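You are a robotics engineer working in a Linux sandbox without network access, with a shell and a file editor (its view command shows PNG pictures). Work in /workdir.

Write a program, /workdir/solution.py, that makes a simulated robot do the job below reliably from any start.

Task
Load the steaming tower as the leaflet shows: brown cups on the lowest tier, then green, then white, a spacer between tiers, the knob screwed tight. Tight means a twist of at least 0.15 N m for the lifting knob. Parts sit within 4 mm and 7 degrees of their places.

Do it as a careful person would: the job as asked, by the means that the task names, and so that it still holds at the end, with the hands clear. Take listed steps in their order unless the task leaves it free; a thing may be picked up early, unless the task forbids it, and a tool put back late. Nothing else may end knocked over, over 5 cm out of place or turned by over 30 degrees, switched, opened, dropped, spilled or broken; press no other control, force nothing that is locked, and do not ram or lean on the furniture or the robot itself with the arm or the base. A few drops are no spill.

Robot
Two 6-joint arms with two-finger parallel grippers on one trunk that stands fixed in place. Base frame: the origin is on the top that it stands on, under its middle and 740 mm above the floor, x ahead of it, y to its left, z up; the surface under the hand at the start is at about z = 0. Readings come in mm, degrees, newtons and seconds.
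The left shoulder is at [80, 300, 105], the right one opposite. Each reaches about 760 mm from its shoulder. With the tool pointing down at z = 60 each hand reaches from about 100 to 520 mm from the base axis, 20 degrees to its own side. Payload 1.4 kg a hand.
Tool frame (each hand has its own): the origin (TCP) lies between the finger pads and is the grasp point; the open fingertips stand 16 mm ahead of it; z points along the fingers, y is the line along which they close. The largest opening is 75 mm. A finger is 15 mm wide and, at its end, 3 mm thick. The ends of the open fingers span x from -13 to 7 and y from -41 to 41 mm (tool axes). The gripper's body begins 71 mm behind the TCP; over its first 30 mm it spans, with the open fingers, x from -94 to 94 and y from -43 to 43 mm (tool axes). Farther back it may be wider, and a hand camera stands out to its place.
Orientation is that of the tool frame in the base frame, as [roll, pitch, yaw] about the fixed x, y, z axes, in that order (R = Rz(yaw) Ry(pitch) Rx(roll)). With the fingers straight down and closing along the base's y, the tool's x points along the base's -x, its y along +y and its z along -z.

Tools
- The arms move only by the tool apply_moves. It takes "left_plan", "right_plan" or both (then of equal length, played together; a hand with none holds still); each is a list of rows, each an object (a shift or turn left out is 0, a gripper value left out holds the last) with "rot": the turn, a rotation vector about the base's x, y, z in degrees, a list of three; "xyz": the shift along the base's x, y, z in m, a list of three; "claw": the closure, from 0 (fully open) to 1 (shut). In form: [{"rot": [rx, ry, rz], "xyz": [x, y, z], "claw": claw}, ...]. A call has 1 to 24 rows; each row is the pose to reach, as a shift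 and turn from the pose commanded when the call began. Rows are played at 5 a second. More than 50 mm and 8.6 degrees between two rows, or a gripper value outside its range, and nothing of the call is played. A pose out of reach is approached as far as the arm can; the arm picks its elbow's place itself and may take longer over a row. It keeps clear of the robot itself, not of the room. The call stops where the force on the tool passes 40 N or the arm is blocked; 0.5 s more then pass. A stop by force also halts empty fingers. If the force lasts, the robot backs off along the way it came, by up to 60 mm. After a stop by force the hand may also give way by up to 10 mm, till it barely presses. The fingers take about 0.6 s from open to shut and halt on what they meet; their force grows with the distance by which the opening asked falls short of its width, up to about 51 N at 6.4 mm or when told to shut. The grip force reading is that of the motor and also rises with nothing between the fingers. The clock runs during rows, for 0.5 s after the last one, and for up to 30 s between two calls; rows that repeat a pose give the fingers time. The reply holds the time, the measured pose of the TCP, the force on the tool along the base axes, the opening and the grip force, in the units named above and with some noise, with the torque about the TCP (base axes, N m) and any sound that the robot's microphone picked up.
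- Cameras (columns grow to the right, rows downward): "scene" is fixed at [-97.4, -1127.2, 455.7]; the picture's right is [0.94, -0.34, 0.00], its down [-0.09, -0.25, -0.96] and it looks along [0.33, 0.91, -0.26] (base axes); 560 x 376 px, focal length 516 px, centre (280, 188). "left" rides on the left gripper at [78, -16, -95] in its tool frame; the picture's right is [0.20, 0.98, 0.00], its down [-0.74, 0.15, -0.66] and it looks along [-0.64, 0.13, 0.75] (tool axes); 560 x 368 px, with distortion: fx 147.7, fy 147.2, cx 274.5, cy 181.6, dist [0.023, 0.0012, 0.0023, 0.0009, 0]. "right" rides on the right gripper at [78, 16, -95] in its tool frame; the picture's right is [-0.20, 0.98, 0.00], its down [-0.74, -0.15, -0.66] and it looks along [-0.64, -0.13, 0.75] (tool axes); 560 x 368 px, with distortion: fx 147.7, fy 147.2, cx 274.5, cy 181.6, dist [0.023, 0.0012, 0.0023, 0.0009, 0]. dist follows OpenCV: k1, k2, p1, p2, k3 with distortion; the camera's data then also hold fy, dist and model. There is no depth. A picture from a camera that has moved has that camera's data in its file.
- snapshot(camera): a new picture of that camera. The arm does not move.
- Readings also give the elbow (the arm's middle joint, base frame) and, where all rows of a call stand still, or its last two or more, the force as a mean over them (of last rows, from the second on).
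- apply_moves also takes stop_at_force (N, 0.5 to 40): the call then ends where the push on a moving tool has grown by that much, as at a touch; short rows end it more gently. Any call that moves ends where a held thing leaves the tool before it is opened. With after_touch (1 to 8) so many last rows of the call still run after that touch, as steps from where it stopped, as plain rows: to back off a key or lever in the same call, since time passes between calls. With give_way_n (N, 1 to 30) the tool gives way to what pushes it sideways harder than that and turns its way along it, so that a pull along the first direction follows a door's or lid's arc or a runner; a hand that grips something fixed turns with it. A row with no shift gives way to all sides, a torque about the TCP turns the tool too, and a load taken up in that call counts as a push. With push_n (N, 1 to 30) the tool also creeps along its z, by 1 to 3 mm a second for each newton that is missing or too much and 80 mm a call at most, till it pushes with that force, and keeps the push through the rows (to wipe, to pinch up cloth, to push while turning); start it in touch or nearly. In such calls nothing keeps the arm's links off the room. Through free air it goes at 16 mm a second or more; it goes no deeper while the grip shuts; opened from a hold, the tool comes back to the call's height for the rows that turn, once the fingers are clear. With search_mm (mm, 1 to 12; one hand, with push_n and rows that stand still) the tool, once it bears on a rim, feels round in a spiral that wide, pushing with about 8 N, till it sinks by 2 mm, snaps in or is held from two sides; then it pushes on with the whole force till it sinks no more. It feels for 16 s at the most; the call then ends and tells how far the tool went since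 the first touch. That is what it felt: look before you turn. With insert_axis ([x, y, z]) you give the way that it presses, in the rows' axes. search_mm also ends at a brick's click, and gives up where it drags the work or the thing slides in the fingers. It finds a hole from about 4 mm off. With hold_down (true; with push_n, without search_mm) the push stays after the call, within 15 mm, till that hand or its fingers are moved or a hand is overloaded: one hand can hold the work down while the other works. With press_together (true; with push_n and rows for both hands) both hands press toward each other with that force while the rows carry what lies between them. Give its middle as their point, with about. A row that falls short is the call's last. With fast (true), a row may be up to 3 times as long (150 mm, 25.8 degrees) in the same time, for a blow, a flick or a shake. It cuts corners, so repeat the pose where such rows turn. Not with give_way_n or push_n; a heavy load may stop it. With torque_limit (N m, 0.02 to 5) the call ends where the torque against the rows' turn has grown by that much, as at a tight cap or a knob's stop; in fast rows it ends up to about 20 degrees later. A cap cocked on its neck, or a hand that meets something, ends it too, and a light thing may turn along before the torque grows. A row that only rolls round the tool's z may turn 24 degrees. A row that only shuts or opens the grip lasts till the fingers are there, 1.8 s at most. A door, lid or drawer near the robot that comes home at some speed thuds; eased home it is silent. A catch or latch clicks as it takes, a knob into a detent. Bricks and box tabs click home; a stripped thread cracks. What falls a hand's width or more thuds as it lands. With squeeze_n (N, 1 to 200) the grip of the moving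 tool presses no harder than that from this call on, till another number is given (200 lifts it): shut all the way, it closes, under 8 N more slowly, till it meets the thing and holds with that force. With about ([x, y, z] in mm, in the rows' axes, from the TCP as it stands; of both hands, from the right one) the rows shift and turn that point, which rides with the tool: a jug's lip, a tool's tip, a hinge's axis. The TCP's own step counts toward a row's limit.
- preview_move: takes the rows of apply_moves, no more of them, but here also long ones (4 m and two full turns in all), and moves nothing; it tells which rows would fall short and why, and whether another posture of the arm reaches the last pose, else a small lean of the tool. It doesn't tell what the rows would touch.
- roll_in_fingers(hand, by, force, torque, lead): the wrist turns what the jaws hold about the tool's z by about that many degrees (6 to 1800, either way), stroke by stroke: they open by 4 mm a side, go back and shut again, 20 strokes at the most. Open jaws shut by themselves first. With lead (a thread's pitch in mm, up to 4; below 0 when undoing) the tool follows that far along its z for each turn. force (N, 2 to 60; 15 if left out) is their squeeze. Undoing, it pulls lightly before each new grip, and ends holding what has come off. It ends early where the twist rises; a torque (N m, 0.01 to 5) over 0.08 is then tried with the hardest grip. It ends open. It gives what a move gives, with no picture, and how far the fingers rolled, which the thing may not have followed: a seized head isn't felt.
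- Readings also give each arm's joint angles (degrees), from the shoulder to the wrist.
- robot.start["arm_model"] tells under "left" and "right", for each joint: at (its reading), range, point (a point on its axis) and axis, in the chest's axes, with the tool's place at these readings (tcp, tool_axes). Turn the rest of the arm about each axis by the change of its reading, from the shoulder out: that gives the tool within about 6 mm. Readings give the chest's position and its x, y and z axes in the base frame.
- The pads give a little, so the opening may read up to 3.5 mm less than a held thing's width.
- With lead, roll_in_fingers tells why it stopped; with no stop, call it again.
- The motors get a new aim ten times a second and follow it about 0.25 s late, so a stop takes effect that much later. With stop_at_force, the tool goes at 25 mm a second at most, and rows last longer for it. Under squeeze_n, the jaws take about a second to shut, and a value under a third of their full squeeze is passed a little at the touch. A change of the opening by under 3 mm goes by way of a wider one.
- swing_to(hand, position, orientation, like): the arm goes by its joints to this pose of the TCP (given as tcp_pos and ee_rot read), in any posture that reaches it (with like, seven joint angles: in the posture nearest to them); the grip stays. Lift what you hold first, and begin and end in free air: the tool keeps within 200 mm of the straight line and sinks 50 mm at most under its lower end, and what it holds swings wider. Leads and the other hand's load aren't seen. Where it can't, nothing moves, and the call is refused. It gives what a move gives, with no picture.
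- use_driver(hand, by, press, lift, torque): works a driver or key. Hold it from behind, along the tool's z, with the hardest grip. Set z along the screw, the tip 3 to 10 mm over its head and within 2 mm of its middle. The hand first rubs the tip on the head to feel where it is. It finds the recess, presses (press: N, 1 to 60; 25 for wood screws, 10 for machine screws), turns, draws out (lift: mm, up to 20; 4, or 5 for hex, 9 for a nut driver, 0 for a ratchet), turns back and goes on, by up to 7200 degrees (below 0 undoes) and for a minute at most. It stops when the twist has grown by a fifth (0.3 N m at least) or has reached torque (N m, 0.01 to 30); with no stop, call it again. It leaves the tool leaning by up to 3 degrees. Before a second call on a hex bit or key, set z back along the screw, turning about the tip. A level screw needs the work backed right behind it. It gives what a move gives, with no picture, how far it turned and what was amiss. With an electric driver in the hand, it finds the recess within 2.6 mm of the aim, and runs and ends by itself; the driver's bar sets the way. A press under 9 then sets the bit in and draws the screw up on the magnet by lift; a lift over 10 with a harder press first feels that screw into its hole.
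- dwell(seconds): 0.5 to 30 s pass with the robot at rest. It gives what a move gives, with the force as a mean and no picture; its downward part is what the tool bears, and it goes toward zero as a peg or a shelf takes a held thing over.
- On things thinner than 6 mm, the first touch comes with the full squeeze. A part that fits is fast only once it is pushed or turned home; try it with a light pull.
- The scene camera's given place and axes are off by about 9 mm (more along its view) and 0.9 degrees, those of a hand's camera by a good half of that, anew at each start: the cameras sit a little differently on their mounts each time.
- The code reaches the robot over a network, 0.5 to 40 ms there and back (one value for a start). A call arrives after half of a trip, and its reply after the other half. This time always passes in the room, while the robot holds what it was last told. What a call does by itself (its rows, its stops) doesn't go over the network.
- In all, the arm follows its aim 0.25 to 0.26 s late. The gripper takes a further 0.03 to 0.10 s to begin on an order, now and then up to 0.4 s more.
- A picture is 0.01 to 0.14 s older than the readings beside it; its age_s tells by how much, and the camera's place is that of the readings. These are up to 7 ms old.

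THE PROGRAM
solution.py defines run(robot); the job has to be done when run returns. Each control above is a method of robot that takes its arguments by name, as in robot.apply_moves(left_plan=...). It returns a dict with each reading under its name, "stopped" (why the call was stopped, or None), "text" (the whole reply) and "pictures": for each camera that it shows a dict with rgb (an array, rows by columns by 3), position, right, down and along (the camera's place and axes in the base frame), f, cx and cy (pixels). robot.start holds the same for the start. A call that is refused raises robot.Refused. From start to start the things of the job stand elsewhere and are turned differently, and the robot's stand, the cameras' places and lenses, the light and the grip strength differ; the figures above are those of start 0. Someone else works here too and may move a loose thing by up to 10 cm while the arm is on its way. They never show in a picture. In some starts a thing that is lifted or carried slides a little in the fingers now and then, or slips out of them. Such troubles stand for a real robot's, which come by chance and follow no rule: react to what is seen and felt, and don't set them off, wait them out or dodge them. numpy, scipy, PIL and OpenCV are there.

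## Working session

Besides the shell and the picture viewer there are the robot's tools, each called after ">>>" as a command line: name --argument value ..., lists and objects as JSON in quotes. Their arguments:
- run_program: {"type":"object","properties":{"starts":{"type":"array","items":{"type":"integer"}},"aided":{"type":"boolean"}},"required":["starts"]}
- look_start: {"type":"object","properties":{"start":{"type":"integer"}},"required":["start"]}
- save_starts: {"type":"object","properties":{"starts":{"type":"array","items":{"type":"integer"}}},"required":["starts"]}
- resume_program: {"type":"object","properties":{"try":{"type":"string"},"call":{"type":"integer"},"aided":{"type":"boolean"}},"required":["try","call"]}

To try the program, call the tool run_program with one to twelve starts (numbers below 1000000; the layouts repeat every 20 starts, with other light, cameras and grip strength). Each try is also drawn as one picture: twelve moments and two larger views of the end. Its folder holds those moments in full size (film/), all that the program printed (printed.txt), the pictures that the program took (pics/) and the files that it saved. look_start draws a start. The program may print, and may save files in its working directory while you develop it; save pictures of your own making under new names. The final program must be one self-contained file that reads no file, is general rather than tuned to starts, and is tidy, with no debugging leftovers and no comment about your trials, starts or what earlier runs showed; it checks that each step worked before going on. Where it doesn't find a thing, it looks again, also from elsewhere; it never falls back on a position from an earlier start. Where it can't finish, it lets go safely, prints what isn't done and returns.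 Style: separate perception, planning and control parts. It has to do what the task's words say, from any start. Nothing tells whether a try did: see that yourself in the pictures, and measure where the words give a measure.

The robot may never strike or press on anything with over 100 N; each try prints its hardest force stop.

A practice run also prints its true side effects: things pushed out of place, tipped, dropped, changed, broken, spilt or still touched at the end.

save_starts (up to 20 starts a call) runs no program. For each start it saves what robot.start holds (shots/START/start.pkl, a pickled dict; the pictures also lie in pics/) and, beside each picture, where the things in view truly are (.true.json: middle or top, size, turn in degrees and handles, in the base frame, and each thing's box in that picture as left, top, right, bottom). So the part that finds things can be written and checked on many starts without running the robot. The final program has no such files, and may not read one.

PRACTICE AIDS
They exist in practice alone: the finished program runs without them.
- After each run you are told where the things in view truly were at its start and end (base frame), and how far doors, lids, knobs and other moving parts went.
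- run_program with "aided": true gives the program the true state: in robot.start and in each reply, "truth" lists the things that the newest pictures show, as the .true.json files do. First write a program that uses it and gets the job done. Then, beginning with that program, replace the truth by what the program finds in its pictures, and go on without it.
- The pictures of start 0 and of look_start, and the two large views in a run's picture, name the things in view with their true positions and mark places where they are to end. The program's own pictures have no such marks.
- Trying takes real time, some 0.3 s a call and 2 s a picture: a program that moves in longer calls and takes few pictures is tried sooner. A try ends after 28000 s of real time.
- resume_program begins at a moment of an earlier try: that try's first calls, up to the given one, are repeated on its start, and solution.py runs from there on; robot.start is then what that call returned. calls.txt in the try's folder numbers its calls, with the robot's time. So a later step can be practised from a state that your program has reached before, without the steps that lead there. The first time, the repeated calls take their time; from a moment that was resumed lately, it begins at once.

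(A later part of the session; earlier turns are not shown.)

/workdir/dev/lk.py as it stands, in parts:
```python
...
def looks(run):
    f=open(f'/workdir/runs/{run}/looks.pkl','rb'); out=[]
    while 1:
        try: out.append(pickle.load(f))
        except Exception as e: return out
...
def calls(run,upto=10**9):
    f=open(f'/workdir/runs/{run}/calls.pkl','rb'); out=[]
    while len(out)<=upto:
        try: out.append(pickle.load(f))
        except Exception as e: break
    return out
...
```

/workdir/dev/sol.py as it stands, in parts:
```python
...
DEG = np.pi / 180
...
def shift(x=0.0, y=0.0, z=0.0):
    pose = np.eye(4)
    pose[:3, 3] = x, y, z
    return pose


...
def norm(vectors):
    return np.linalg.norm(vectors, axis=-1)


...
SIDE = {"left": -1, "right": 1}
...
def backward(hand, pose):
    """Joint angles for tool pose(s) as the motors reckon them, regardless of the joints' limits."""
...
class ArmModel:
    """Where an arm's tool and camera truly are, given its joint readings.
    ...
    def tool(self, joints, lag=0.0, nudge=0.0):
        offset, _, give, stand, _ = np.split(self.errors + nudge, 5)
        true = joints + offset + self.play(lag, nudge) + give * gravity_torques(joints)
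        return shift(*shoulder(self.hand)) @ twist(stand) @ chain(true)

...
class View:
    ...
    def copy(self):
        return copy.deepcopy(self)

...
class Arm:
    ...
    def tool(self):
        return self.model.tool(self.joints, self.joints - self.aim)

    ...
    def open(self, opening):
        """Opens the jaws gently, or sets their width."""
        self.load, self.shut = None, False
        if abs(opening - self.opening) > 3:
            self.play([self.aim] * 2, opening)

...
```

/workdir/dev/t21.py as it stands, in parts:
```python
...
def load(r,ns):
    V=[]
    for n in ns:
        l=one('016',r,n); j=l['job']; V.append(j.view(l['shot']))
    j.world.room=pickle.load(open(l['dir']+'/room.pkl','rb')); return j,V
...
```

```bash
cd /workdir/dev; cat t37.py; cat > t53.py <<'E'
from lk import *
C=calls('021_start233',62)
last=None
for k,(n,kw,r) in enumerate(C):
    t=[t for t in r.get('truth') or [] if t['name'].startswith('tower')]
    if t:
        p=np.r_[t[0]['centre'][:2],t[0]['yaw']]
        if last is None or norm(p-last)>1: print(k,n,r['time_s'],p,r['left_tcp_pos'],r['right_tcp_pos'])
        last=p
C=calls('021_start232',482)
for k in (475,477,479,480): print(k,C[k][2]['text'][:900]); print()
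E
python t53.py; python t37.py 021_start232 right 472 482
```

```text
from lk import *
np.set_printoptions(precision=1)
def chainlog(run,h,a,b):
    C=calls(run,b); cmd=None
    for n,(name,kw,r) in enumerate(C):
        if name=='swing_to' and kw['hand']==h:
            cmd=shift(*kw['position']); cmd[:3,:3]=Rotation.from_euler('xyz',kw['orientation'],degrees=True).as_matrix()
        elif name=='apply_moves' and h+'_plan' in kw:
            row=kw[h+'_plan'][-1]; cmd=cmd.copy(); cmd[:3,3]+=np.array(row.get('xyz',0))*1000; cmd[:3,:3]=Rotation.from_rotvec(row.get('rot',[0,0,0]),degrees=True).as_matrix()@cmd[:3,:3]
        else: continue
        T=shift(*r[h+'_tcp_pos']); T[:3,:3]=Rotation.from_euler('xyz',r[h+'_ee_rot'],degrees=True).as_matrix()
        if n>=a: print(n,name,cmd[:3,3],backward(h,cmd)/DEG,T[:3,3],backward(h,T)/DEG,r[h+'_wrist_force'],[l[-90:] for l in r['text'].split('\n') if 'reach' in l])
if __name__=='__main__': chainlog(sys.argv[1],sys.argv[2],int(sys.argv[3]),int(sys.argv[4]))
0 start 0.0 [238.  43.   3.] [397.6, 293.1, 113.1] [399.2, -293.3, 121.6]
8 apply_moves 13.2 [186.  86.   3.] [242.7, 115.9, 185.4] [399.2, -293.0, 121.6]
475 time_s: 691.6
left_tcp_pos: [198.1, 455.6, 182.2]
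left_ee_rot: [177.4, 2.9, -129.1]
left_wrist_force: [2.2, 0.8, 1.4]
left_mean force: [1.32, 0.91, 0.85]
left_torque: [0.01, -0.01, -0.02]
left_width: 64.4
left_grasp_force: 0.1
left_joint angles: [-47.0, -5.6, 0.0, 96.4, 86.4, 92.7, 3.8]
left_elbow: [57.5, 296.1, 368.5]
right_tcp_pos: [299.2, 124.9, 202.2]
right_ee_rot: [-165.9, -9.9, -3.8]
right_wrist_force: [1.1, -1.2, -2.9]
right_mean force: [0.04, -0.57, -2.46]
right_torque: [0.09, 0.03, 0.02]
right_width: 51.2
right_grasp_force: 10.5
right_joint angles: [67.0, 35.1, 0.0, 44.5, 83.8, 94.4, -111.1]
right_elbow: [125.1, -141.8, 321.4]
right joints allow a turn about the tool's z of: [10.0, 0.0]
chest position: [0.1, -0.1, 104.9]
chest axes: [[1.0, 0.0, 0.0], [0.0, 1.0, 0.0], [0.0, 0.0, 1.0]]

477 time_s: 693.1
left_tcp_pos: [198.0, 455.6, 182.2]
left_ee_rot: [177.4, 2.9, -129.1]
left_wrist_force: [0.4, 0.3, -0.1]
left_mean force: [1.38, 0.86, 0.37]
left_torque: [-0.01, -0.03, -0.02]
left_width: 64.4
left_grasp_force: 0.0
left_joint angles: [-47.0, -5.6, 0.0, 96.4, 86.4, 92.8, 3.8]
left_elbow: [57.5, 296.1, 368.5]
right_tcp_pos: [303.6, 129.5, 172.3]
right_ee_rot: [-169.0, -8.4, -3.3]
right_wrist_force: [-0.6, 1.0, -0.5]
right_mean force: [-1.19, -0.77, -1.57]
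right_torque: [0.17, -0.05, -0.03]
right_width: 51.2
right_grasp_force: 10.5
right_joint angles: [66.5, 38.5, 0.0, 44.8, 83.4, 93.9, -111.5]
right_elbow: [133.3, -128.9, 315.4]
right joints allow a turn about the tool's z of: [10.0, 0.0]
chest position: [0.1, -0.1, 104.9]
chest axes: [[1.0, 0.0, 0.0], [0.0, 1.0, 0.0], [0.0, 0.0, 1.0]]

479 time_s: 694.9
left_tcp_pos: [197.9, 455.5, 182.2]
left_ee_rot: [177.4, 2.9, -129.1]
left_wrist_force: [0.6, 0.5, 0.7]
left_mean force: [1.02, 0.81, 0.75]
left_torque: [0.0, -0.01, -0.05]
left_width: 64.4
left_grasp_force: 0.1
left_joint angles: [-47.0, -5.6, 0.0, 96.5, 86.4, 92.8, 3.9]
left_elbow: [57.5, 296.1, 368.5]
right_tcp_pos: [306.7, 127.0, 157.6]
right_ee_rot: [-171.0, -7.7, -3.4]
right_wrist_force: [0.0, -1.6, -0.9]
right_mean force: [-0.93, -0.91, -0.46]
right_torque: [0.16, -0.06, 0.05]
right_width: 51.2
right_grasp_force: 10.4
right_joint angles: [66.1, 39.8, 0.0, 45.6, 83.4, 94.0, -111.5]
right_elbow: [138.2, -127.6, 311.7]
right joints allow a turn about the tool's z of: [0.0, 0.0]
chest position: [0.1, -0.1, 104.9]
chest axes: [[1.0, 0.0, 0.0], [0.0, 1.0, 0.0], [0.0, 0.0, 1.0]]

480 time_s: 696.2
left_tcp_pos: [197.9, 455.5, 182.2]
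left_ee_rot: [177.4, 2.9, -129.1]
left_wrist_force: [0.3, 0.7, 1.8]
left_mean force: [0.96, 0.88, 0.62]
left_torque: [0.03, -0.07, -0.03]
left_width: 64.4
left_grasp_force: 0.1
left_joint angles: [-47.0, -5.6, 0.0, 96.5, 86.4, 92.8, 3.9]
left_elbow: [57.5, 296.1, 368.5]
right_tcp_pos: [306.2, 127.6, 158.4]
right_ee_rot: [-170.8, -7.7, -3.4]
right_wrist_force: [0.1, -1.0, -1.5]
right_mean force: [-0.16, -0.83, -1.64]
right_torque: [0.17, -0.12, 0.03]
right_width: 51.2
right_grasp_force: 10.5
right_joint angles: [66.1, 39.8, 0.0, 45.4, 83.4, 93.9, -111.5]
right_elbow: [138.2, -127.6, 311.7]
right joints allow a turn about the tool's z of: [0.0, 0.0]
chest position: [0.1, -0.1, 104.9]
chest axes: [[1.0, 0.0, 0.0], [0.0, 1.0, 0.0], [0.0, 0.0, 1.0]]

472 apply_moves [ 414.6 -117.6   88.9] [ 34.9  26.2  81.2  67.4   4.2 -70.8] [ 414.2 -119.1   78. ] [ 34.3  28.1  80.6  68.    3.1 -70. ] [3.7, 1.2, 0.2] []
473 apply_moves [363.6  42.4 172.1] [  55.1   32.6   53.5   85.3    4.4 -112.2] [367.4  44.5 174.4] [  54.5   31.9   54.3   83.4    3.3 -111.7] [-3.0, -3.9, -3.9] []
475 apply_moves [298.8 117.3 219.7] [  67.    33.1   44.1   84.8    5.5 -110.8] [299.2 124.9 202.2] [  67.    35.1   44.5   83.8    4.4 -111.1] [1.1, -1.2, -2.9] []
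477 apply_moves [302.2 114.4 163.7] [  65.7   38.9   45.2   86.9    3.4 -112.4] [303.6 129.5 172.3] [  66.5   38.6   44.8   83.4    3.9 -111.5] [-0.6, 1.0, -0.5] []
479 apply_moves [306.  107.9 145.2] [  65.6   41.2   45.2   88.     5.  -110.8] [306.7 127.  157.6] [  66.1   39.9   45.5   83.5    4.  -111.5] [0.0, -1.6, -0.9] []
480 apply_moves [300.2 112.4 154.2] [  65.8   39.9   45.3   87.5    3.2 -111.4] [306.2 127.6 158.4] [  66.1   39.8   45.5   83.4    3.9 -111.5] [0.1, -1.0, -1.5] []
481 apply_moves [302.5 106.5 169.8] [  65.9   37.8   45.7   87.7    4.9 -110.8] [306.  127.  158.8] [  66.2   39.9   45.1   83.8    4.  -111.4] [1.6, 4.8, -0.5] []
482 apply_moves [307.1 122.  197.8] [  65.6   35.2   45.1   83.2    3.4 -111.3] [305.3 124.7 187.1] [  66.1   36.5   45.2   83.3    3.8 -111.5] [0.6, 4.2, 1.8] []
```

```bash
cd /workdir/dev; cat > t54.py <<'E'
from lk import *
np.set_printoptions(precision=1)
import glob
for d in sorted(glob.glob('/workdir/runs/0[12][901]_*')):
    run=d.split('/')[-1]
    if not run.startswith(('019','020','021')): continue
    l=pickle.load(open(d+'/looks.pkl','rb')); C=calls(run)
    for h in SIDE:
        m=l['job'].arms[h].model
        Q=[]
        for n,kw,r in C:
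            if h+'_tcp_pos' in r:
                T=shift(*r[h+'_tcp_pos']); T[:3,:3]=Rotation.from_euler('xyz',r[h+'_ee_rot'],degrees=True).as_matrix(); Q.append(backward(h,T))
        Q=np.array(Q)/DEG
        print(run,h[0],'off',m.errors[:6]/DEG,'max',Q.max(0)[3:],'min',Q.min(0)[2:])
E
python t54.py; python - <<'E'
import pickle
s=pickle.load(open('/workdir/shots/0/start.pkl','rb'))
for j in s['arm_model']['right']['joints'] if 'joints' in s['arm_model']['right'] else [s['arm_model']['right']]: print(j)
E
```

```text
019_start209 l off [-0.2  0.4 -0.1  1.3 -0.4 -0.6] max [ 87.   18.9 109.8] min [  37.4   46.5  -13.6 -110.3]
019_start209 r off [ 0.   0.5 -0.2 -0.4  0.3 -4.4] max [ 87.7  13.6 110.8] min [  45.7   53.3  -11.3 -110.2]
019_start210 l off [ 0.1  0.3 -0.   1.7  0.7  2.2] max [86.8 14.6 66.5] min [ 54.   44.  -10.3 -81. ]
019_start210 r off [ 0.4  0.4 -0.2 -1.   1.1  3.1] max [ 87.    0.9 112.1] min [  52.6   47.   -11.1 -112.1]
019_start211 l off [-0.3  0.4  0.  -0.6 -1.6 -1.9] max [87.1 22.8 74.8] min [ 56.9  40.4  -8.3 -75.5]
019_start211 r off [-0.3  0.2  0.1  2.3 -0.8  0.8] max [ 87.3   4.2 111.8] min [ 39.9  48.   -1.9 -66.4]
019_start212 l off [ 0.4  0.  -0.2 -2.6  2.3  1.6] max [ 87.2   3.6 111.4] min [  42.    40.9   -7.5 -110.2]
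019_start212 r off [ 0.3 -0.3  0.1  5.3  1.2 -1.7] max [ 86.9  15.  108.8] min [  28.3   36.1   -8.6 -112.3]
019_start213 l off [-0.1  0.1  0.1 -1.  -0.2 -0.6] max [86.8 24.2 94.1] min [  43.4   39.6   -5.5 -101.1]
019_start213 r off [-0.1 -0.  -0.2 -0.7 -0.5 -0.3] max [ 87.1  11.8 103.5] min [  41.4   46.1   -2.3 -108.1]
019_start214 l off [ 0.1  0.2 -0.1 -1.7  0.6  1.3] max [87.1  9.6 83. ] min [ 44.4  42.5 -10.7 -96.3]
019_start214 r off [ 0.3  0.3  0.1  0.7  1.  -2.5] max [ 86.8   8.1 112.6] min [  36.1   15.7  -11.9 -107.1]
019_start215 l off [ 0.1  0.2  0.2  3.3  1.6 -3.1] max [87.1 12.8 69.1] min [ 49.8  12.   -2.6 -66.8]
019_start215 r off [-1.3  0.6 -0.4  1.9 -3.6  0.7] max [ 87.1  11.1 111.9] min [  27.5   38.1   -1.1 -102.5]
019_start216 l off [ 0.3 -0.  -0.1 -2.3  1.2 -1.9] max [87.2  5.2 67.7] min [ 48.2  42.6 -12.4 -66.1]
019_start216 r off [ 0.4  0.3  0.1 -0.8  2.1 -0.1] max [ 87.1  12.9 110.4] min [  42.9   47.   -13.3 -106.7]
019_start217 l off [ 0.2 -0.1  0.1 -1.4  1.1  1.8] max [86.9 12.3 67.2] min [ 46.5  38.8 -11.3 -66. ]
019_start217 r off [ 0.7 -0.3 -0.   3.3  2.8  0.4] max [ 87.4  18.2 111.5] min [  40.6   46.4  -14.1 -103.1]
019_start218 l off [-0.2  0.  -0.2 -1.  -1.2 -5.1] max [86.9 29.  69.2] min [  36.3   28.8  -26.7 -109.7]
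019_start218 r off [ 0.1  0.3  0.2  1.6 -0.   1.8] max [ 86.9  13.3 114.6] min [ 28.7  37.5 -17.9 -82. ]
019_start219 l off [-0.7  0.7  0.1  1.6 -2.4 -1.8] max [86.9  4.1 66.5] min [ 50.   46.3  -1.  -65.9]
019_start219 r off [-0.2  0.4  0.2 -0.3 -0.6 -2.6] max [ 86.7   9.9 107.9] min [  44.9   45.6   -6.2 -110.9]
020_start220 l off [-0.2  0.5  0.1  1.1 -0.4 -1.8] max [86.7 10.5 98.2] min [  48.2   40.2   -2.2 -101. ]
020_start220 r off [-0.1  0.2  0.2  3.4 -0.8  0.5] max [ 87.2   9.5 112.2] min [  46.    51.4   -9.  -111.8]
020_start221 l off [ 0.2  0.1  0.4  0.8 -0.5  0. ] max [87.2  0.8 66.7] min [ 57.5  78.7  -0.6 -65.9]
020_start221 r off [ 0.7 -0.6  0.  -2.4  1.6  0.6] max [ 87.2   5.7 108.1] min [  39.8   41.7   -6.9 -109.9]
020_start222 l off [ 0.5  0.  -0.3 -3.8  1.5  0. ] max [87.4 21.7 67.6] min [ 55.3  37.5  -2.2 -65.9]
020_start222 r off [ 0.2  1.5 -0.2  2.6  1.5  1.9] max [ 86.7   1.  109.1] min [ 48.1  36.8  -6.6 -99.7]
020_start223 l off [-0.6  0.1  0.3  1.7 -1.9  1.9] max [86.8 29.5 79.7] min [  44.6   32.6  -16.3 -108.6]
020_start223 r off [-0.2  0.2  0.   1.2 -0.5  6. ] max [ 87.3  29.3 106.2] min [ 51.1  -0.9 -19.7 -87.7]
020_start224 l off [ 0.1  0.5 -0.3 -1.9 -0.1 -1.1] max [ 86.7  25.1 106.5] min [ 46.1  28.5 -15.8 -81.5]
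020_start224 r off [-0.3  0.5 -0.  -1.1 -1.7 -1.7] max [ 87.3  21.8 114.8] min [  45.7   46.8  -19.5 -104.5]
020_start225 l off [-0.5  0.2 -0.1  3.  -1.   1. ] max [ 87.3  11.1 114.1] min [  35.9   36.9  -13.7 -104.1]
020_start225 r off [ 0.2  0.  -0.   2.1  1.   0.4] max [ 86.6   9.3 113.7] min [  41.2   54.5  -11.2 -110.3]
020_start226 l off [-0.2  0.2 -0.2 -2.6 -0.6  0.3] max [ 87.   15.  115.9] min [  34.1   44.8  -17.6 -109.7]
020_start226 r off [ 0.2  0.5 -0.2 -0.4  1.1  2.6] max [ 87.4   0.6 111.3] min [ 50.1  53.9 -11.1 -67.1]
020_start227 l off [-0.3 -0.  -0.1 -0.7 -0.1  0.2] max [86.8  1.  67. ] min [ 56.7  78.9  -0.5 -66. ]
020_start227 r off [-0.7  0.6 -0.3  2.  -2.1  5.5] max [ 87.   21.2 108. ] min [  39.4   37.2  -19.  -106.9]
020_start228 l off [-0.2  0.3 -0.1 -1.6 -0.9 -2.3] max [87.3 11.3 97.1] min [  44.2   41.1   -3.9 -112. ]
020_start228 r off [-0.3  0.6 -0.1 -0.2 -1.4  0.7] max [ 87.2   7.2 114.7] min [  43.4   56.5  -17.6 -112.7]
020_start229 l off [-0.2  0.3  0.1  1.1 -0.4 -0.5] max [ 86.7  19.  109.7] min [  42.6   46.7  -14.2 -110.3]
020_start229 r off [ 0.1  0.6 -0.1 -0.7  0.4 -4.2] max [ 86.8  12.9 107.9] min [  45.5   53.9   -1.5 -115.1]
020_start230 l off [ 0.1  0.4 -0.1  1.8  0.7  2. ] max [86.8 13.3 70.5] min [ 53.8  43.9 -10.2 -81.1]
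020_start230 r off [ 0.4  0.5 -0.3 -1.   1.2  3.1] max [ 86.8   5.2 111.8] min [ 35.3  46.9 -10.4 -87.3]
020_start231 l off [-0.3  0.3 -0.1 -0.5 -1.7 -1.9] max [86.8 21.7 74.8] min [ 55.2  40.3  -7.8 -70.8]
020_start231 r off [-0.3  0.1  0.1  2.3 -0.8  0.9] max [ 87.1   3.4 111.5] min [  37.6   47.7   -1.8 -111.4]
021_start221 l off [ 0.2  0.1  0.4  0.8 -0.5  0.1] max [87.1 29.7 66.7] min [ 57.6  -4.5 -11.2 -65.9]
021_start221 r off [ 0.6 -0.5 -0.  -2.4  1.5  0.5] max [ 86.9  27.7 112.1] min [  41.7   46.5  -15.8 -114.3]
021_start227 l off [-0.3 -0.1 -0.2 -0.6 -0.1  0.2] max [86.7  0.9 66.9] min [ 57.6  78.9  -0.5 -66.1]
021_start227 r off [-0.6  0.7 -0.3  2.  -2.1  5.6] max [ 87.4  11.5 110.5] min [  28.7   37.5   -8.6 -107.2]
021_start228 l off [-0.1  0.3 -0.1 -1.6 -0.9 -2.3] max [ 86.7  35.3 109.8] min [  29.    40.8  -15.4 -108.7]
021_start228 r off [-0.3  0.5 -0.1 -0.3 -1.3  0.7] max [ 87.1  31.8 112.4] min [  42.6   52.4  -38.1 -112.9]
021_start232 l off [ 0.3 -0.1 -0.2 -2.6  2.2  1.3] max [ 87.4   3.7 111.3] min [  46.9   40.6   -7.3 -109.6]
021_start232 r off [ 0.3 -0.1  0.   5.3  1.2 -1.6] max [ 86.9  14.6 108.8] min [  31.7   49.    -9.6 -112.7]
021_start233 l off [-0.1  0.3  0.1 -1.1 -0.1 -0.3] max [ 86.8  18.4 111.7] min [  42.8   40.6  -13.7 -111.3]
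021_start233 r off [-0.1 -0.1 -0.2 -0.7 -0.5 -0.3] max [ 86.7   1.2 107.8] min [  31.4   45.5   -8.7 -104.3]
021_start234 l off [ 0.1  0.3 -0.1 -1.7  0.5  1.2] max [86.9 10.2 67.8] min [ 47.3  42.  -10.4 -96.2]
021_start234 r off [ 0.3  0.5  0.2  0.5  0.9 -2.6] max [ 86.7  10.1 112.6] min [  36.2   13.4  -11.8 -106.6]
021_start235 l off [ 0.2  0.3 -0.1  3.7  1.6 -3.1] max [87.2 14.9 66.6] min [ 48.1  11.6  -2.5 -66.7]
021_start235 r off [-1.3  0.5 -0.2  1.5 -3.6  0.6] max [ 86.9  11.9 112.2] min [  48.3   39.2   -1.1 -102.6]
021_start236 l off [ 0.4 -0.2 -0.  -2.3  1.4 -1.8] max [87.2 10.  67.1] min [ 46.7  41.  -10.8 -65.9]
021_start236 r off [ 0.4  0.2  0.2 -0.9  2.2  0.1] max [ 87.2   3.1 110. ] min [  48.2   46.7  -18.  -102.4]
021_start237 l off [ 0.2 -0.1  0.1 -1.3  1.1  1.5] max [86.6 12.1 67.3] min [ 53.2  38.8 -10.9 -65.8]
021_start237 r off [ 0.8 -0.5  0.1  3.2  2.8  0.3] max [ 87.4  16.6 111.8] min [  41.9   45.6  -17.5 -102.7]
021_start238 l off [-0.2  0.   0.1 -1.7 -1.1 -5.2] max [86.9 28.2 67.4] min [  44.7   34.9  -20.8 -112.6]
021_start238 r off [ 0.1  0.2 -0.   2.   0.1  1.7] max [ 87.    2.3 114.6] min [ 30.1  37.  -21.3 -66.5]
021_start239 l off [-0.7  0.6  0.3  1.4 -2.4 -1.5] max [86.9  7.6 66.4] min [ 54.5  46.8  -1.2 -66.1]
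021_start239 r off [-0.2  0.3  0.3 -0.3 -0.6 -2.7] max [ 86.6   9.8 104.2] min [  45.6   44.5   -5.8 -107.8]
021_start240 l off [-0.2  0.4  0.1  1.1 -0.4 -1.5] max [ 86.9  10.7 103.5] min [  50.2   39.8   -2.6 -101.2]
021_start240 r off [-0.1  0.2  0.1  3.5 -0.7  0.8] max [ 87.2  11.8 111.9] min [  47.3   46.5   -9.4 -111.8]
{'at': [0.56, 26.0, 0.0, 73.7, 81.57, 89.17, 1.0], 'range': [[-148.0, 173.0], [-88.0, 118.0], [0.0, 0.0], [2.0, 175.0], [-88.0, 88.0], [2.0, 178.0], [-118.0, 118.0]], 'point': [[60.0, -300.0, -40.9], [80.0, -299.8, 0.0], [80.0, -299.8, 0.0], [195.7, -298.6, 237.3], [447.3, -296.2, 255.2], [485.2, -295.8, 180.3], [444.9, -295.7, 145.9]], 'axis': [[0.0, 0.0, 1.0], [-0.0098, 1.0, 0.0], [0.0, 0.0, 0.0], [-0.0098, 1.0, 0.0], [-0.0098, 1.0, 0.0], [-0.9997, -0.0098, 0.0223], [-0.0224, 0.0143, -0.9996]], 'slides': [False, False, False, False, False, False, False], 'tcp': [398.0, -293.5, 15.9], 'tool_axes': [[-0.9997, 0.0077, 0.0225], [0.008, 0.9999, 0.0142], [-0.0224, 0.0143, -0.9996]]}
```

```bash
cd /workdir/dev; cat > t55.py <<'E'
from lk import *
np.set_printoptions(precision=1)
def pairs(run,h):
    C=calls(run); cmd=None
    for n,(name,kw,r) in enumerate(C):
        if name=='swing_to' and kw['hand']==h:
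            cmd=shift(*kw['position']); cmd[:3,:3]=Rotation.from_euler('xyz',kw['orientation'],degrees=True).as_matrix()
        elif name=='apply_moves' and h+'_plan' in kw:
            row=kw[h+'_plan'][-1]; cmd=cmd.copy(); cmd[:3,3]+=np.array(row.get('xyz',0))*1000; cmd[:3,:3]=Rotation.from_rotvec(row.get('rot',[0,0,0]),degrees=True).as_matrix()@cmd[:3,:3]
        else: continue
        T=shift(*r[h+'_tcp_pos']); T[:3,:3]=Rotation.from_euler('xyz',r[h+'_ee_rot'],degrees=True).as_matrix()
        yield n,backward(h,cmd)/DEG,backward(h,T)/DEG,T,r
if __name__=='__main__':
  for n,c,a,T,r in pairs(sys.argv[1],sys.argv[2]):
    if c[3]>84: print(n,c,a,'lag4 %.1f'%(c[3]-a[3]),T[:3,3])
E
python t55.py 021_start232 right; cat ../runs/021_start232/log.txt | grep -n "tower\|PLAN"
```

```text
30 [ 0.5 20.  66.3 86.2 -0.9  0.9] [ 0.6 20.9 67.  83.9 -0.9  1. ] lag4 2.3 [ 407.4 -293.   176.7]
31 [-69.6  -1.6  92.4  86.8   0.   66.3] [-68.9  -0.5  91.7  85.8  -0.1  65.5] lag4 1.0 [ 190.3 -526.5  183.2]
33 [-33.8  -1.6  90.7  86.9  -1.   66.4] [-34.2  -2.2  91.6  86.   -0.6  66.6] lag4 1.0 [ 295.4 -409.3  190.9]
35 [ 1.2  0.1 90.7 87.  -0.1 65.3] [ 0.8 -0.6 91.3 85.9 -0.5 66.1] lag4 1.1 [ 318.5 -254.6  185.4]
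37 [36.2 -1.4 92.4 87.1 -0.1 65.2] [35.5 -0.5 91.6 86.  -0.7 65.9] lag4 1.1 [ 245.1 -115.8  183.9]
39 [60.5 26.9 57.2 87.4  0.5 -0.7] [60.  25.9 58.1 84.2 -0.1  0.3] lag4 3.1 [248.8  28.1 183.8]
41 [29.6 24.7 57.1 87.7  0.5 -0.7] [29.9 24.3 57.8 83.5 -0.1 -1.2] lag4 4.1 [ 389.8 -111.2  194.7]
43 [-0.4 27.  58.8 87.9  0.6  0.4] [-0.  25.7 59.  83.2  0.1 -0.4] lag4 4.7 [ 440.4 -300.7  181.5]
45 [-30.4  27.   57.1  88.   -0.5   0.5] [-30.1  27.1  57.4  83.8   0.1  -0.4] lag4 4.2 [ 391.9 -492.9  179.1]
47 [ -1.    3.   87.7  88.    1.  -66.8] [ -1.6   4.2  87.   85.7   0.3 -65.9] lag4 2.3 [ 339.2 -348.6  182.3]
49 [ 34.1   2.8  87.7  88.    1.  -67. ] [ 33.5   3.7  87.6  85.7   0.  -66. ] lag4 2.3 [ 314.2 -180.3  182.3]
51 [ 69.1   2.8  86.4  88.    1.1 -67.1] [ 68.2   4.   85.7  86.    0.2 -66.5] lag4 2.0 [203.4 -52.1 188.7]
53 [39.7 -5.4 95.3 88.  -0.4  0.5] [40.1 -4.6 94.9 86.4 -0.  -0.5] lag4 1.6 [ 223.9 -162.1  184.6]
55 [-5.4 -4.1 94.1 87.3  0.4  0.7] [-5.  -4.5 94.9 86.2  0.4 -0.4] lag4 1.1 [ 274.2 -320.1  183.8]
57 [-50.4  -5.3  94.1  88.   -0.4   0.8] [-50.   -4.9  94.   86.2   0.2  -0.1] lag4 1.8 [ 199.5 -466.9  188.6]
59 [-54.9  -2.8  93.2  84.1  -1.6  -3.3] [-54.6  -3.7  94.   84.4  -0.9  -2.4] lag4 -0.3 [ 192.  -484.2  183.8]
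86 [-54.5  -3.8  94.   85.   -0.8  -2.3] [-54.7  -3.6  93.8  84.5  -0.9  -2.5] lag4 0.6 [ 192.  -484.8  184. ]
123 [46.6 43.3 51.4 85.9 -1.1  3.1] [46.2 42.3 51.8 81.8 -1.9  4. ] lag4 4.1 [344.6   8.8 100.1]
139 [ 56.2  30.3  54.8  85.8  -1.8 -56.2] [ 56.6  29.1  55.8  83.5  -1.  -56.9] lag4 2.3 [315.   25.3 176.3]
152 [76.  39.9 44.8 84.2 -0.5  3.4] [75.6 38.9 45.5 83.9 -1.1  2.6] lag4 0.3 [162.  117.1 149.8]
161 [-55.   -2.6  92.9  85.2  -0.3  -3.3] [-54.4  -3.   93.4  84.3  -0.9  -3.8] lag4 0.9 [ 193.7 -487.2  183.8]
282 [-54.4  -3.3  93.4  84.4  -0.9  -3.5] [-54.6  -3.   93.4  84.6  -0.7  -3.4] lag4 -0.2 [ 192.2 -486.8  183.8]
295 [ 52.5  33.7  43.7  84.8  -8.6 107.9] [ 52.   35.5  43.9  82.1  -7.6 107.2] lag4 2.7 [311.5 124.8 206.7]
336 [ 53.2  29.9  52.5  86.7  10.9 -82.2] [ 53.9  31.8  51.8  84.   11.7 -83. ] lag4 2.7 [380.8  10.  192.4]
337 [ 19.5  19.3  67.   85.6   5.  -52.5] [ 20.   21.1  66.   84.1   5.5 -53.4] lag4 1.6 [ 422.3 -222.3  186.6]
338 [-55.   -4.6  94.5  84.5  -1.6  -2. ] [-54.7  -4.1  94.3  84.7  -1.1  -2.8] lag4 -0.2 [ 190.  -482.4  183.9]
459 [-54.7  -4.3  94.2  84.9  -0.9  -2.8] [-54.9  -4.8  95.2  84.4  -1.1  -2.5] lag4 0.5 [ 188.5 -480.2  183. ]
473 [  55.1   32.6   53.5   85.3    4.4 -112.2] [  54.5   31.9   54.3   83.4    3.3 -111.7] lag4 1.9 [367.4  44.5 174.4]
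475 [  67.    33.1   44.1   84.8    5.5 -110.8] [  67.    35.1   44.5   83.8    4.4 -111.1] lag4 1.0 [299.2 124.9 202.2]
477 [  65.7   38.9   45.2   86.9    3.4 -112.4] [  66.5   38.6   44.8   83.4    3.9 -111.5] lag4 3.5 [303.6 129.5 172.3]
479 [  65.6   41.2   45.2   88.     5.  -110.8] [  66.1   39.9   45.5   83.5    4.  -111.5] lag4 4.5 [306.7 127.  157.6]
480 [  65.8   39.9   45.3   87.5    3.2 -111.4] [  66.1   39.8   45.5   83.4    3.9 -111.5] lag4 4.1 [306.2 127.6 158.4]
481 [  65.9   37.8   45.7   87.7    4.9 -110.8] [  66.2   39.9   45.1   83.8    4.  -111.4] lag4 3.9 [306.  127.  158.8]
504 [35.9 42.7 51.  86.6 -0.1 -9. ] [35.4 42.  51.  81.3 -0.9 -8.2] lag4 5.3 [408.3 -56.7 104.4]
505 [ 56.   38.   45.5  87.2   4.1 -64.1] [ 55.4  39.7  45.7  83.    3.1 -63.2] lag4 4.3 [358.9  48.6 150.7]
507 [  66.7   33.5   43.6   87.7    4.5 -112.6] [  66.2   35.3   44.1   84.1    3.6 -111.9] lag4 3.6 [302.4 123.8 201.9]
509 [  65.6   38.6   44.3   88.     2.5 -112.8] [  65.9   37.2   45.7   83.5    3.  -112.1] lag4 4.5 [304.2 124.8 177.7]
511 [  65.4   40.8   46.3   88.     1.9 -113. ] [  65.8   39.6   46.7   83.2    2.5 -112.3] lag4 4.8 [303.8 126.4 152.3]
512 [  65.7   36.9   46.3   87.6    2.4 -113.2] [  65.9   38.8   46.2   83.6    2.6 -112.4] lag4 4.1 [303.2 125.8 161.3]
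513 [  65.8   40.5   46.1   88.     2.5 -112.7] [  65.9   39.5   46.7   83.6    2.6 -112.4] lag4 4.4 [302.9 125.2 152.9]
539 [  55.1   30.1   57.7   85.6    2.1 -112.7] [  54.8   29.2   58.5   83.8    2.5 -111.6] lag4 1.9 [354.3  33.9 171.6]
541 [  66.6   38.1   45.2   84.8    4.1 -112.9] [  66.5   37.3   45.8   83.3    3.2 -112.1] lag4 1.5 [300.7 127.6 176.8]
543 [  65.5   40.8   46.2   87.5    4.1 -112. ] [  66.    39.5   45.8   83.4    3.1 -112.2] lag4 4.1 [304.6 127.8 158.7]
544 [  65.8   38.5   46.2   87.6    4.2 -111.2] [  66.    39.9   45.8   83.6    3.3 -112. ] lag4 4.1 [304.7 127.  155.4]
545 [  65.8   37.6   45.9   87.7    3.7 -111.7] [  66.1   39.6   45.6   83.7    3.3 -112. ] lag4 4.1 [304.5 127.  158.1]
570 [  56.3   30.1   57.5   86.2    2.9 -112.4] [  55.9   29.1   58.2   83.8    3.1 -111.5] lag4 2.3 [349.9  38.5 174.3]
572 [  66.8   37.9   46.    84.4    4.9 -112.7] [  66.4   37.1   46.2   83.4    3.7 -111.8] lag4 1.0 [301.7 124.8 176.9]
574 [  66.8   40.6   46.9   85.5    4.9 -112.2] [  66.5   39.8   46.3   83.4    3.7 -111.8] lag4 2.0 [302.3 127.3 154. ]
575 [  66.7   37.3   46.5   87.1    5.1 -112.2] [  66.5   39.5   46.8   83.8    4.1 -111.8] lag4 3.3 [302.1 124.1 154.3]
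576 [  66.7   37.    46.5   87.     4.6 -110.8] [  66.5   39.    46.8   83.8    4.1 -111.5] lag4 3.2 [302.  123.6 157.9]
601 [  56.1   29.9   57.4   86.4    2.  -113.1] [  55.6   29.    58.    83.9    2.3 -112.2] lag4 2.5 [349.4  39.3 175.4]
603 [  66.5   37.7   45.3   86.9    4.1 -113.1] [  66.1   36.6   46.2   83.8    3.1 -112.3] lag4 3.2 [302.1 122.7 180. ]
605 [  66.5   40.4   47.    87.7    2.2 -113.4] [  66.1   39.4   46.9   83.6    2.6 -112.6] lag4 4.2 [301.4 125.3 153.4]
606 [  66.3   36.7   47.    87.4    3.8 -112.9] [  66.1   38.8   46.7   83.9    2.9 -112.5] lag4 3.5 [301.7 123.7 159.4]
607 [  66.3   40.1   46.8   87.6    3.3 -112.8] [  66.1   38.7   47.4   83.6    2.8 -112.6] lag4 4.0 [301.1 123.4 156.8]
608 [  66.5   41.4   46.4   87.     3.8 -112.8] [  66.1   40.3   46.7   83.3    3.  -112.6] lag4 3.7 [303.1 127.1 147. ]
609 [  66.3   36.4   50.8   84.2    3.4 -113.6] [  66.1   38.5   50.3   83.5    3.1 -112.6] lag4 0.7 [298.6 115.8 143.5]
610 [  66.3   39.9   49.    84.2    2.3 -113. ] [  66.1   38.4   50.8   83.3    3.  -112.7] lag4 1.0 [297.7 115.5 141.3]
614 [  66.5   35.5   45.7   84.6    3.8 -113.4] [  66.1   36.9   46.3   83.8    3.5 -112.5] lag4 0.9 [302.9 122.4 177. ]
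616 [ 83.2 -32.1 111.3  85.7  10.5 -77.3] [ 83.7 -32.4 111.9  86.5   9.8 -78. ] lag4 -0.8 [ 147.3 -153.2  205.5]
617 [ 37.9 -26.  106.9  85.5   6.2 -48.3] [ 38.5 -26.1 107.6  86.5   6.9 -49. ] lag4 -1.0 [ 216.5 -243.   201.9]
618 [-13.5 -19.8 102.1  88.    0.7 -25.6] [-13.1 -20.4 103.   86.9   1.4 -26.3] lag4 1.1 [ 218.3 -361.   200.6]
619 [-54.1  -2.5  92.9  84.1  -0.5  -2. ] [-53.9  -2.9  93.7  84.9  -0.6  -2.4] lag4 -0.8 [ 193.6 -483.3  182.5]
1:[58 84] tower [313.7 149.8  19.3   0.    0.   -0. ] {'brown': [9, 9, 8, 6], 'green': [10, 10, 7, 6], 'white': [9, 9, 8, 6], 'space': [7, 6], 'tier': [7, 5], 'knob': [8], 'base': []}
2:[58 84] PLAN brown cup left cost 10 [137.2  94.4] tilt 0 seat [50.  0. 14.] spot None
22:[84 139] PLAN brown cup right cost 12 [ 336.  -167.6] tilt 0 seat [ -0. -50.  14.] spot None
44:[111 176] PLAN brown cup right cost 17 [499.5 -81.3] tilt -5 seat [-50.   0.  14.] spot None
65:[138 217] PLAN brown cup right cost 23 [419.8 -81.1] tilt 5 seat None spot [180. 100.]
81:[159 250] PLAN brown cup left cost 11 [181.3  99.2] tilt 0 seat [ 0. 50. 14.] spot None
101:[186 291] PLAN spacer left cost 10 [304.7 311.7] tilt 15 seat [ 0.   0.  39.7] spot None
120:[209 320] PLACED spacer [('tower ', -1.2, 1.1, 66.0, -90.0, 0), ('tier s', -2.2, 1.1, 46.0, -95.0, 0)]
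121:[209 320] PLAN tier left cost 5 [439.1 350.9] tilt 5 seat [ 0.  0. 43.] spot None
140:[232 349] PLACED tier [('tower ', -0.2, -0.1, 66.0, -90.0, 0), ('cup ti', -1.2, -0.1, 68.0, -90.0, 0), ('tier s', -1.2, -0.1, 46.0, -95.0, 0)]
141:[232 349] PLAN green cup left cost 14 [337.9 -79.5] tilt 0 seat [50.  0. 57.] spot None
161:[255 380] PLAN green cup left cost 15 [ 131.5 -166.5] tilt 0 seat [ 0. 50. 57.] spot None
183:[280 414] PLAN green cup right cost 17 [ 504.3 -171.5] tilt -5 seat [ -0. -50.  57.] spot None
205:[307 451] PLAN green cup right cost 22 [501.5   4.4] tilt -15 seat [-50.   0.  57.] spot None
227:[335 497] PLAN spacer left cost 3 [217.2 260.3] tilt 5 seat [ 0.   0.  82.7] spot None
248:[365 543] PLACED spacer [('tower ', -0.0, 0.4, 66.0, -90.0, 0), ('tier s', -1.0, 0.4, 89.0, -163.0, 0), ('cup ti', -0.0, 0.4, 68.0, -90.0, 0), ('tier s', -1.0, 0.4, 46.0, -95.0, 0)]
249:[365 543] PLAN tier left cost 5 [288.1 512.7] tilt 0 seat [ 0.  0. 86.] spot None
268:[388 573] PLACED tier [('tower ', -0.2, -0.4, 66.0, -90.0, 0), ('tier s', -1.2, -0.4, 89.0, -163.0, 0), ('cup ti', -0.2, -0.4, 68.0, -90.0, 0), ('tier s', -1.2, -0.4, 46.0, -95.0, 0), ('cup ti', -0.2, -0.4, 111.0, -180.0, 0)]
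269:[388 573] PLAN white cup left cost 10 [316.5   8.5] tilt 0 seat [-50.  -0. 100.] spot None
289:[412 600] PLAN white cup left cost 11 [186.3  17.6] tilt 5 seat [ 50.   0. 100.] spot None
308:[434 626] PLAN white cup left cost 12 [404.6   3.5] tilt 0 seat [ -0.  50. 100.] spot None
327:[457 660] PLAN white cup right cost 17 [ 424.6 -182.2] tilt -5 seat [  0. -50. 100.] spot None
356:[492 719] PLAN white cup right cost 18 [ 399.2 -180.5] tilt -5 seat [  0. -50. 100.] spot None
387:[527 774] PLAN white cup right cost 18 [ 396.8 -180.8] tilt -5 seat [  0. -50. 100.] spot None
413:[557 821] PLAN white cup right cost 19 [ 378.4 -180.7] tilt -5 seat [  0. -50. 100.] spot None
440:[587 868] PLAN white cup right cost 19 [ 376.7 -181.1] tilt -5 seat [  0. -50. 100.] spot None
462:[615 911] PLAN knob left cost 9 [451.8 140.6] tilt 5 seat [  0.    0.  127.7] spot None
479:[647 963]   wind False of 100 did 90 z 151.0 F [ 1.9 -2.4  4.3] T 0.11 lag6 0.7 [15 10 11 13 12 10 11] [('tower ', -0.2, -0.5, 66.0, -90.0, 0)]
481:[649 964] PLACED knob [('tower ', -0.1, -0.3, 66.0, -90.0, 0), ('tier s', -1.1, 0.7, 89.0, -163.0, 0), ('cup ti', -0.1, -0.3, 68.0, -90.0, 0), ('tier s', -1.1, -0.3, 46.0, -95.0, 0), ('cup ti', -0.1, -0.3, 111.0, -180.0, 0), ('liftin', -0.1, -0.3, 139.0, 114.0, 0)]
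484:[667 997]   wind False of 220 did 209 z 152.1 F [ 2.2 -0.6  3.7] T 0.07 lag6 1.2 [11 14 13 13 12 13  9  9 14 12 10 10 12 13 14] [('tower ', -1.3, -2.2, 66.0, -90.0, 0), ('liftin', -1.3, -2.2, 139.0, 114.0, 0)]
488:[687 1031]   wind False of 220 did 210 z 151.1 F [ 3.1 -1.5  3.8] T 0.1 lag6 1.0 [14 13  9 11 10 12 11 11 12 15 11 11 10 12 13] [('tower ', -1.2, -1.9, 66.0, -90.0, 0), ('liftin', -1.2, -1.9, 138.0, -94.0, 0)]
491:[706 1064]   wind False of 220 did 210 z 150.0 F [ 2.3 -1.2  4. ] T 0.07 lag6 1.1 [13 11 12 10 14 10 12 12 11 10 14 14 13 15 13] [('tower ', -1.3, -1.7, 66.0, -90.0, 0), ('liftin', -1.3, -1.7, 138.0, 57.0, 0)]
494:[725 1098]   wind False of 220 did 209 z 149.7 F [ 3.6 -1.4  4.9] T 0.06 lag6 1.0 [13 15  7 13 12 13 12 13 11  9 13 12 11 10 11] [('tower ', -1.9, -2.5, 66.0, -90.0, 0), ('liftin', -1.9, -2.5, 137.0, -151.0, 0)]
498:[745 1132]   wind False of 220 did 210 z 149.0 F [ 2.4 -1.   3. ] T 0.06 lag6 1.2 [11 13 11 13 15 12 12 12 13 12 11 10 13 13 13] [('tower ', -1.5, -2.3, 66.0, -90.0, 0), ('liftin', -1.5, -2.3, 136.0, 2.0, 0)]
502:[765 1167]   wind False of 220 did 209 z 148.5 F [ 2.9 -2.   4.7] T 0.06 lag6 1.0 [13 12 15 11 11 12 12 11 14 12 10 12 12 15 11] [('tower ', -0.9, -2.0, 66.0, -90.0, 0), ('liftin', -0.9, -2.0, 136.0, 153.0, 0)]
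505:[784 1200]   wind False of 220 did 209 z 147.3 F [ 2.6 -1.9  3.8] T 0.06 lag6 1.0 [11 11 10 13 11 10 12 10 12 15 11 10 11 13 11] [('tower ', -1.2, -2.0, 66.0, -90.0, 0), ('liftin', -1.2, -2.0, 135.0, -55.0, 0)]
508:[803 1233]   wind False of 220 did 209 z 147.5 F [ 2.  -1.5  3.2] T 0.03 lag6 1.5 [11 14 13 11 14 13 13 11 10 12 12 13 12 13 14] [('tower ', -1.3, -2.2, 66.0, -90.0, 0), ('liftin', -1.3, -2.2, 135.0, 96.0, 0)]
511:[822 1266]   wind False of 220 did 210 z 147.2 F [ 3.  -1.7  4.4] T 0.03 lag6 1.2 [14 13 13  9 13 12 12 12 14 12 15 12 12 10 11] [('tower ', -0.8, -1.5, 66.0, -90.0, 0), ('liftin', -0.8, -1.5, 134.0, -114.0, 0)]
514:[841 1299]   wind False of 220 did 208 z 147.1 F [ 3.  -2.4  4.6] T 0.22 lag6 1.8 [11  9 11 13 13 14 12 15 14 12 12 14 16 20 26] [('tower ', -1.7, -2.4, 66.0, -90.0, 0), ('liftin', -1.7, -2.4, 133.0, 37.0, 0)]
517:[848 1314]   wind True of 220 did 18 z 147.5 F [-1.8  0.8  1.8] T 0.39 lag6 2.8 [11 13 13 14 12 15 14 12 12 14 16 20 26 36 43] [('tower ', 1.2, 1.3, 66.0, -90.0, 0), ('liftin', 1.2, 1.3, 133.0, -172.0, 0)]
```

```bash
cd /workdir/dev; cat > t56.py <<'E'
from t55 import *
import glob
out=[]
for d in sorted(glob.glob('/workdir/runs/0[12][901]_*')):
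    run=d.split('/')[-1]
    if not run.startswith(('020','021')): continue
    l=pickle.load(open(d+'/looks.pkl','rb'))
    for h in SIDE:
        m=l['job'].arms[h].model
        for n,c,a,T,r in pairs(run,h):
            out.append((run,h,n,c,a,m.errors.copy(),'out of reach' in r['text']))
pickle.dump(out,open('t56.pkl','wb'))
E
python t56.py; cat > t57.py <<'E'
from lk import *
np.set_printoptions(precision=1)
out=pickle.load(open('t56.pkl','rb'))
import collections
G=collections.defaultdict(list)
for run,h,n,c,a,e,oor in out: G[run,h].append((n,c,a,e,oor))
for (run,h),L in sorted(G.items(),key=lambda kv:kv[1][0][3][3]):
    e=L[0][3]/DEG
    S=[(c,a) for n,c,a,_,oor in L if n<58 and c[3]>85]
    lag=np.array([c[3]-a[3] for c,a in S]); 
    far=[(round(c[3],1),round(a[3],1)) for c,a in S if a[1]>20]
    near=[(round(c[3],1),round(a[3],1)) for c,a in S if a[1]<5]
    print(run,h[0],'off4 %.1f give %.2f'%(e[3],e[15]),'far',np.mean(far,0),'near',np.mean(near,0))
E
python t57.py
```

```text
020_start222 l off4 -3.8 give 0.01 far [86.  86.5] near [86.8 86.2]
021_start232 l off4 -2.6 give 0.03 far [86.6 86.3] near [86.7 86.2]
020_start226 l off4 -2.6 give 0.04 far [86. 86.] near [86.4 86.2]
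020_start221 r off4 -2.4 give 0.01 far [86.2 86.3] near [86.4 86.3]
021_start221 r off4 -2.4 give 0.02 far [86.1 86.2] near [86.4 86.3]
021_start236 l off4 -2.3 give 0.06 far [86.3 86. ] near [86.5 86.2]
020_start224 l off4 -1.9 give 0.06 far [86.3 85.9] near [86.5 86.2]
021_start234 l off4 -1.7 give 0.05 far [86.3 85.9] near [86.7 86.2]
021_start238 l off4 -1.7 give 0.02 far [86.2 86. ] near [86.6 86.2]
020_start228 l off4 -1.6 give 0.05 far [86.1 85.8] near [86.6 86.3]
021_start228 l off4 -1.6 give 0.05 far [86.  85.9] near [86.7 86.3]
021_start237 l off4 -1.3 give 0.04 far [86.3 86. ] near [86.5 86.3]
020_start224 r off4 -1.1 give 0.04 far [86.2 86. ] near [86.7 86.2]
021_start233 l off4 -1.1 give 0.04 far [86.2 86. ] near [86.5 86.2]
020_start230 r off4 -1.0 give 0.02 far [86. 86.] near [86.8 86.3]
021_start236 r off4 -0.9 give 0.04 far [86.2 86. ] near [86.5 86.3]
020_start227 l off4 -0.7 give 0.05 far [86.3 86. ] near [86.4 86.3]
021_start233 r off4 -0.7 give 0.01 far [85.8 85.9] near [86.7 86.3]
020_start229 r off4 -0.7 give -0.00 far [86.4 86. ] near [86.4 86.3]
021_start227 l off4 -0.6 give 0.05 far [86.2 86. ] near [86.5 86.3]
020_start231 l off4 -0.5 give 0.05 far [86.4 85.7] near [86.4 86.3]
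020_start226 r off4 -0.4 give 0.03 far [86.3 86.2] near [86.5 86.3]
021_start239 r off4 -0.3 give 0.07 far [86.5 86. ] near [86.5 86.3]
021_start228 r off4 -0.3 give 0.05 far [86.3 86.1] near [86.4 86.3]
020_start228 r off4 -0.2 give 0.05 far [86.2 86.1] near [86.2 86.4]
021_start234 r off4 0.5 give 0.05 far [86.6 86. ] near [86.3 86.3]
021_start221 l off4 0.8 give 0.02 far [86.4 85.8] near [86.3 86.4]
020_start221 l off4 0.8 give 0.05 far [86.6 85.9] near [86.5 86.3]
020_start229 l off4 1.1 give 0.06 far [86.5 85.8] near [86.3 86.4]
021_start240 l off4 1.1 give 0.06 far [86.1 85.8] near [86.4 86.4]
020_start220 l off4 1.1 give 0.07 far [86.2 85.9] near [86.3 86.2]
020_start223 r off4 1.2 give 0.07 far [86.2 85.7] near [86.3 86.4]
021_start239 l off4 1.4 give 0.04 far [86.3 85.9] near [86.1 86.3]
021_start235 r off4 1.5 give 0.07 far [86.1 86.2] near [86.3 86.2]
020_start223 l off4 1.7 give 0.07 far [86.8 85.7] near [86.3 86.3]
020_start230 l off4 1.8 give 0.07 far [86.3 86. ] near [86.5 86.3]
020_start227 r off4 2.0 give 0.04 far [86.7 86.5] near [86.1 86.1]
021_start227 r off4 2.0 give 0.04 far [86.6 86.2] near [86.1 86.3]
021_start238 r off4 2.0 give 0.07 far [86.5 85.8] near [86.3 86.4]
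020_start225 r off4 2.1 give 0.06 far [86.3 85.8] near [86.6 86.3]
020_start231 r off4 2.3 give 0.06 far [86.7 85.9] near [86.2 86.3]
020_start222 r off4 2.6 give 0.06 far [86.7 86.4] near [86.3 86.1]
020_start225 l off4 3.0 give 0.08 far [86.8 85.8] near [86.3 86.4]
021_start237 r off4 3.2 give 0.02 far [86.8 85.7] near [85.9 86.5]
020_start220 r off4 3.4 give 0.06 far [86.4 85.4] near [86.3 86.5]
021_start240 r off4 3.5 give 0.06 far [86.6 85.3] near [86.2 86.5]
021_start235 l off4 3.7 give 0.07 far [86.6 85.4] near [86.3 86.5]
021_start232 r off4 5.3 give 0.04 far [87.4 83.7] near [87.5 86. ]
```

```bash
cd /workdir/dev; cat > t57.py <<'E'
from lk import *
np.set_printoptions(precision=1)
out=pickle.load(open('t56.pkl','rb'))
R=[]
for run,h,n,c,a,e,oor in out:
    m=ArmModel.__new__(ArmModel); m.hand=h; m.errors=e
    q=backward(h,m.tool(a*DEG))/DEG
    R.append((q,c,a,run,h,n,oor))
    if run=='021_start232' and h=='right' and c[3]>84 and n in(31,33,41,43,45,47,53,123,139,295,336,479,504,505,507,618): print(n,q,'lag',(c-a)[3])
Q=np.array([r[0] for r in R]); C=np.array([r[1] for r in R]); A=np.array([r[2] for r in R])
print(Q.max(0),Q.min(0))
for lo in np.arange(84,93,0.5):
    k=(Q[:,3]>lo)&(Q[:,3]<=lo+.5)
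    if k.any(): print(lo,k.sum(),np.percentile((C-A)[k,3],[10,50,90,100]))
for lo in np.arange(110,123,1):
    k=(abs(Q[:,5])>lo)&(abs(Q[:,5])<=lo+1)
    if k.any(): print(lo,k.sum(),np.percentile(((C-A)[:,5]*np.sign(Q[:,5]))[k],[10,50,90,100]))
print([ (r[3],r[4],r[5]) for r in R if r[6]])
E
python t57.py
```

```text
31 [-64.2   0.2  91.3  90.4   0.7  68.4] lag 1.00253541321284
33 [-30.7   0.8  88.9  90.5   0.7  68.3] lag 0.9798410297952813
41 [29.3 30.5 49.5 91.2  1.5 -3.7] lag 4.118203981172087
43 [ 0.9 32.1 49.7 91.3  1.8 -1.4] lag 4.732543425641339
45 [-27.8  32.2  49.9  91.4   1.7   0. ] lag 4.19220371237779
47 [ -0.3   8.7  82.5  90.9   1.8 -66.5] lag 2.284750471372419
53 [38.3 -0.7 92.  90.6  1.8 -4.1] lag 1.6443046862196695
123 [44.9 49.4 40.8 91.5 -0.1  0.9] lag 4.079812668394737
139 [ 54.9  34.   49.7  90.6   0.6 -60.6] lag 2.3127491420006834
295 [ 50.5  42.8  32.8  91.8  -6.2 103.8] lag 2.7300244135093124
336 [ 52.3  37.1  44.7  91.2  13.2 -86.6] lag 2.6730481508918587
479 [  64.2   45.    38.5   91.1    5.5 -115.3] lag 4.535578674689091
504 [ 34.6  50.2  37.9  91.9   0.9 -10.9] lag 5.343956438898346
505 [ 53.9  46.3  35.7  92.    4.7 -66.7] lag 4.2503244164306295
507 [  64.3   40.1   37.7   91.4    4.9 -115.8] lag 3.6357495967069866
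618 [-10.  -16.8 101.2  90.1   3.1 -25.1] lag 1.0745266115470713
[ 80.7  67.3 154.1  93.   34.1 116.2] [ -78.6  -40.6   13.8   -4.3  -38.8 -118.4]
84.0 273 [-0.8  0.3  1.   2.5]
84.5 305 [-0.7  0.2  0.9  2.4]
85.0 274 [-0.7  0.3  0.9  2.2]
85.5 239 [-0.7  0.5  1.   2.2]
86.0 147 [-0.7  0.4  1.   2.1]
86.5 178 [-0.6  0.3  1.   2. ]
87.0 186 [-0.7  0.3  0.9  1.9]
87.5 183 [-0.8  0.1  0.8  1.4]
88.0 103 [-0.7  0.3  0.7  1.3]
88.5 70 [-0.7  0.4  1.1  2.1]
89.0 88 [-0.7  0.1  0.7  1.5]
89.5 35 [-0.8 -0.3  0.5  0.9]
90.0 44 [-0.5  0.5  0.9  1.5]
90.5 61 [-0.5  1.1  2.3  4.8]
91.0 28 [0.6 3.8 4.3 4.7]
91.5 3 [1.6 2.7 4.8 5.3]
92.0 1 [4.3 4.3 4.3 4.3]
92.5 1 [0. 0. 0. 0.]
110 79 [-0.6  0.3  0.7  1. ]
111 99 [-0.7 -0.   0.8  0.9]
112 94 [-0.7  0.4  0.9  2.1]
113 29 [-0.5  0.5  0.8  1. ]
114 69 [-0.7  0.3  0.9  1.1]
115 49 [-0.7  0.2  0.9  1.1]
116 33 [-1.2  0.3  0.8  1. ]
117 14 [-1.  -0.7  0.4  0.8]
118 7 [-1.9 -1.9  0.1  0.8]
[('020_start223', 'right', 284), ('020_start223', 'right', 286), ('020_start223', 'right', 288), ('020_start223', 'right', 290), ('020_start223', 'right', 298), ('020_start224', 'left', 221), ('020_start224', 'left', 378), ('020_start227', 'right', 696), ('021_start235', 'right', 222), ('021_start235', 'right', 226), ('021_start235', 'right', 228), ('021_start235', 'right', 230), ('021_start235', 'right', 232), ('021_start235', 'right', 680), ('021_start236', 'left', 212), ('021_start236', 'left', 364), ('021_start237', 'left', 355)]
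```

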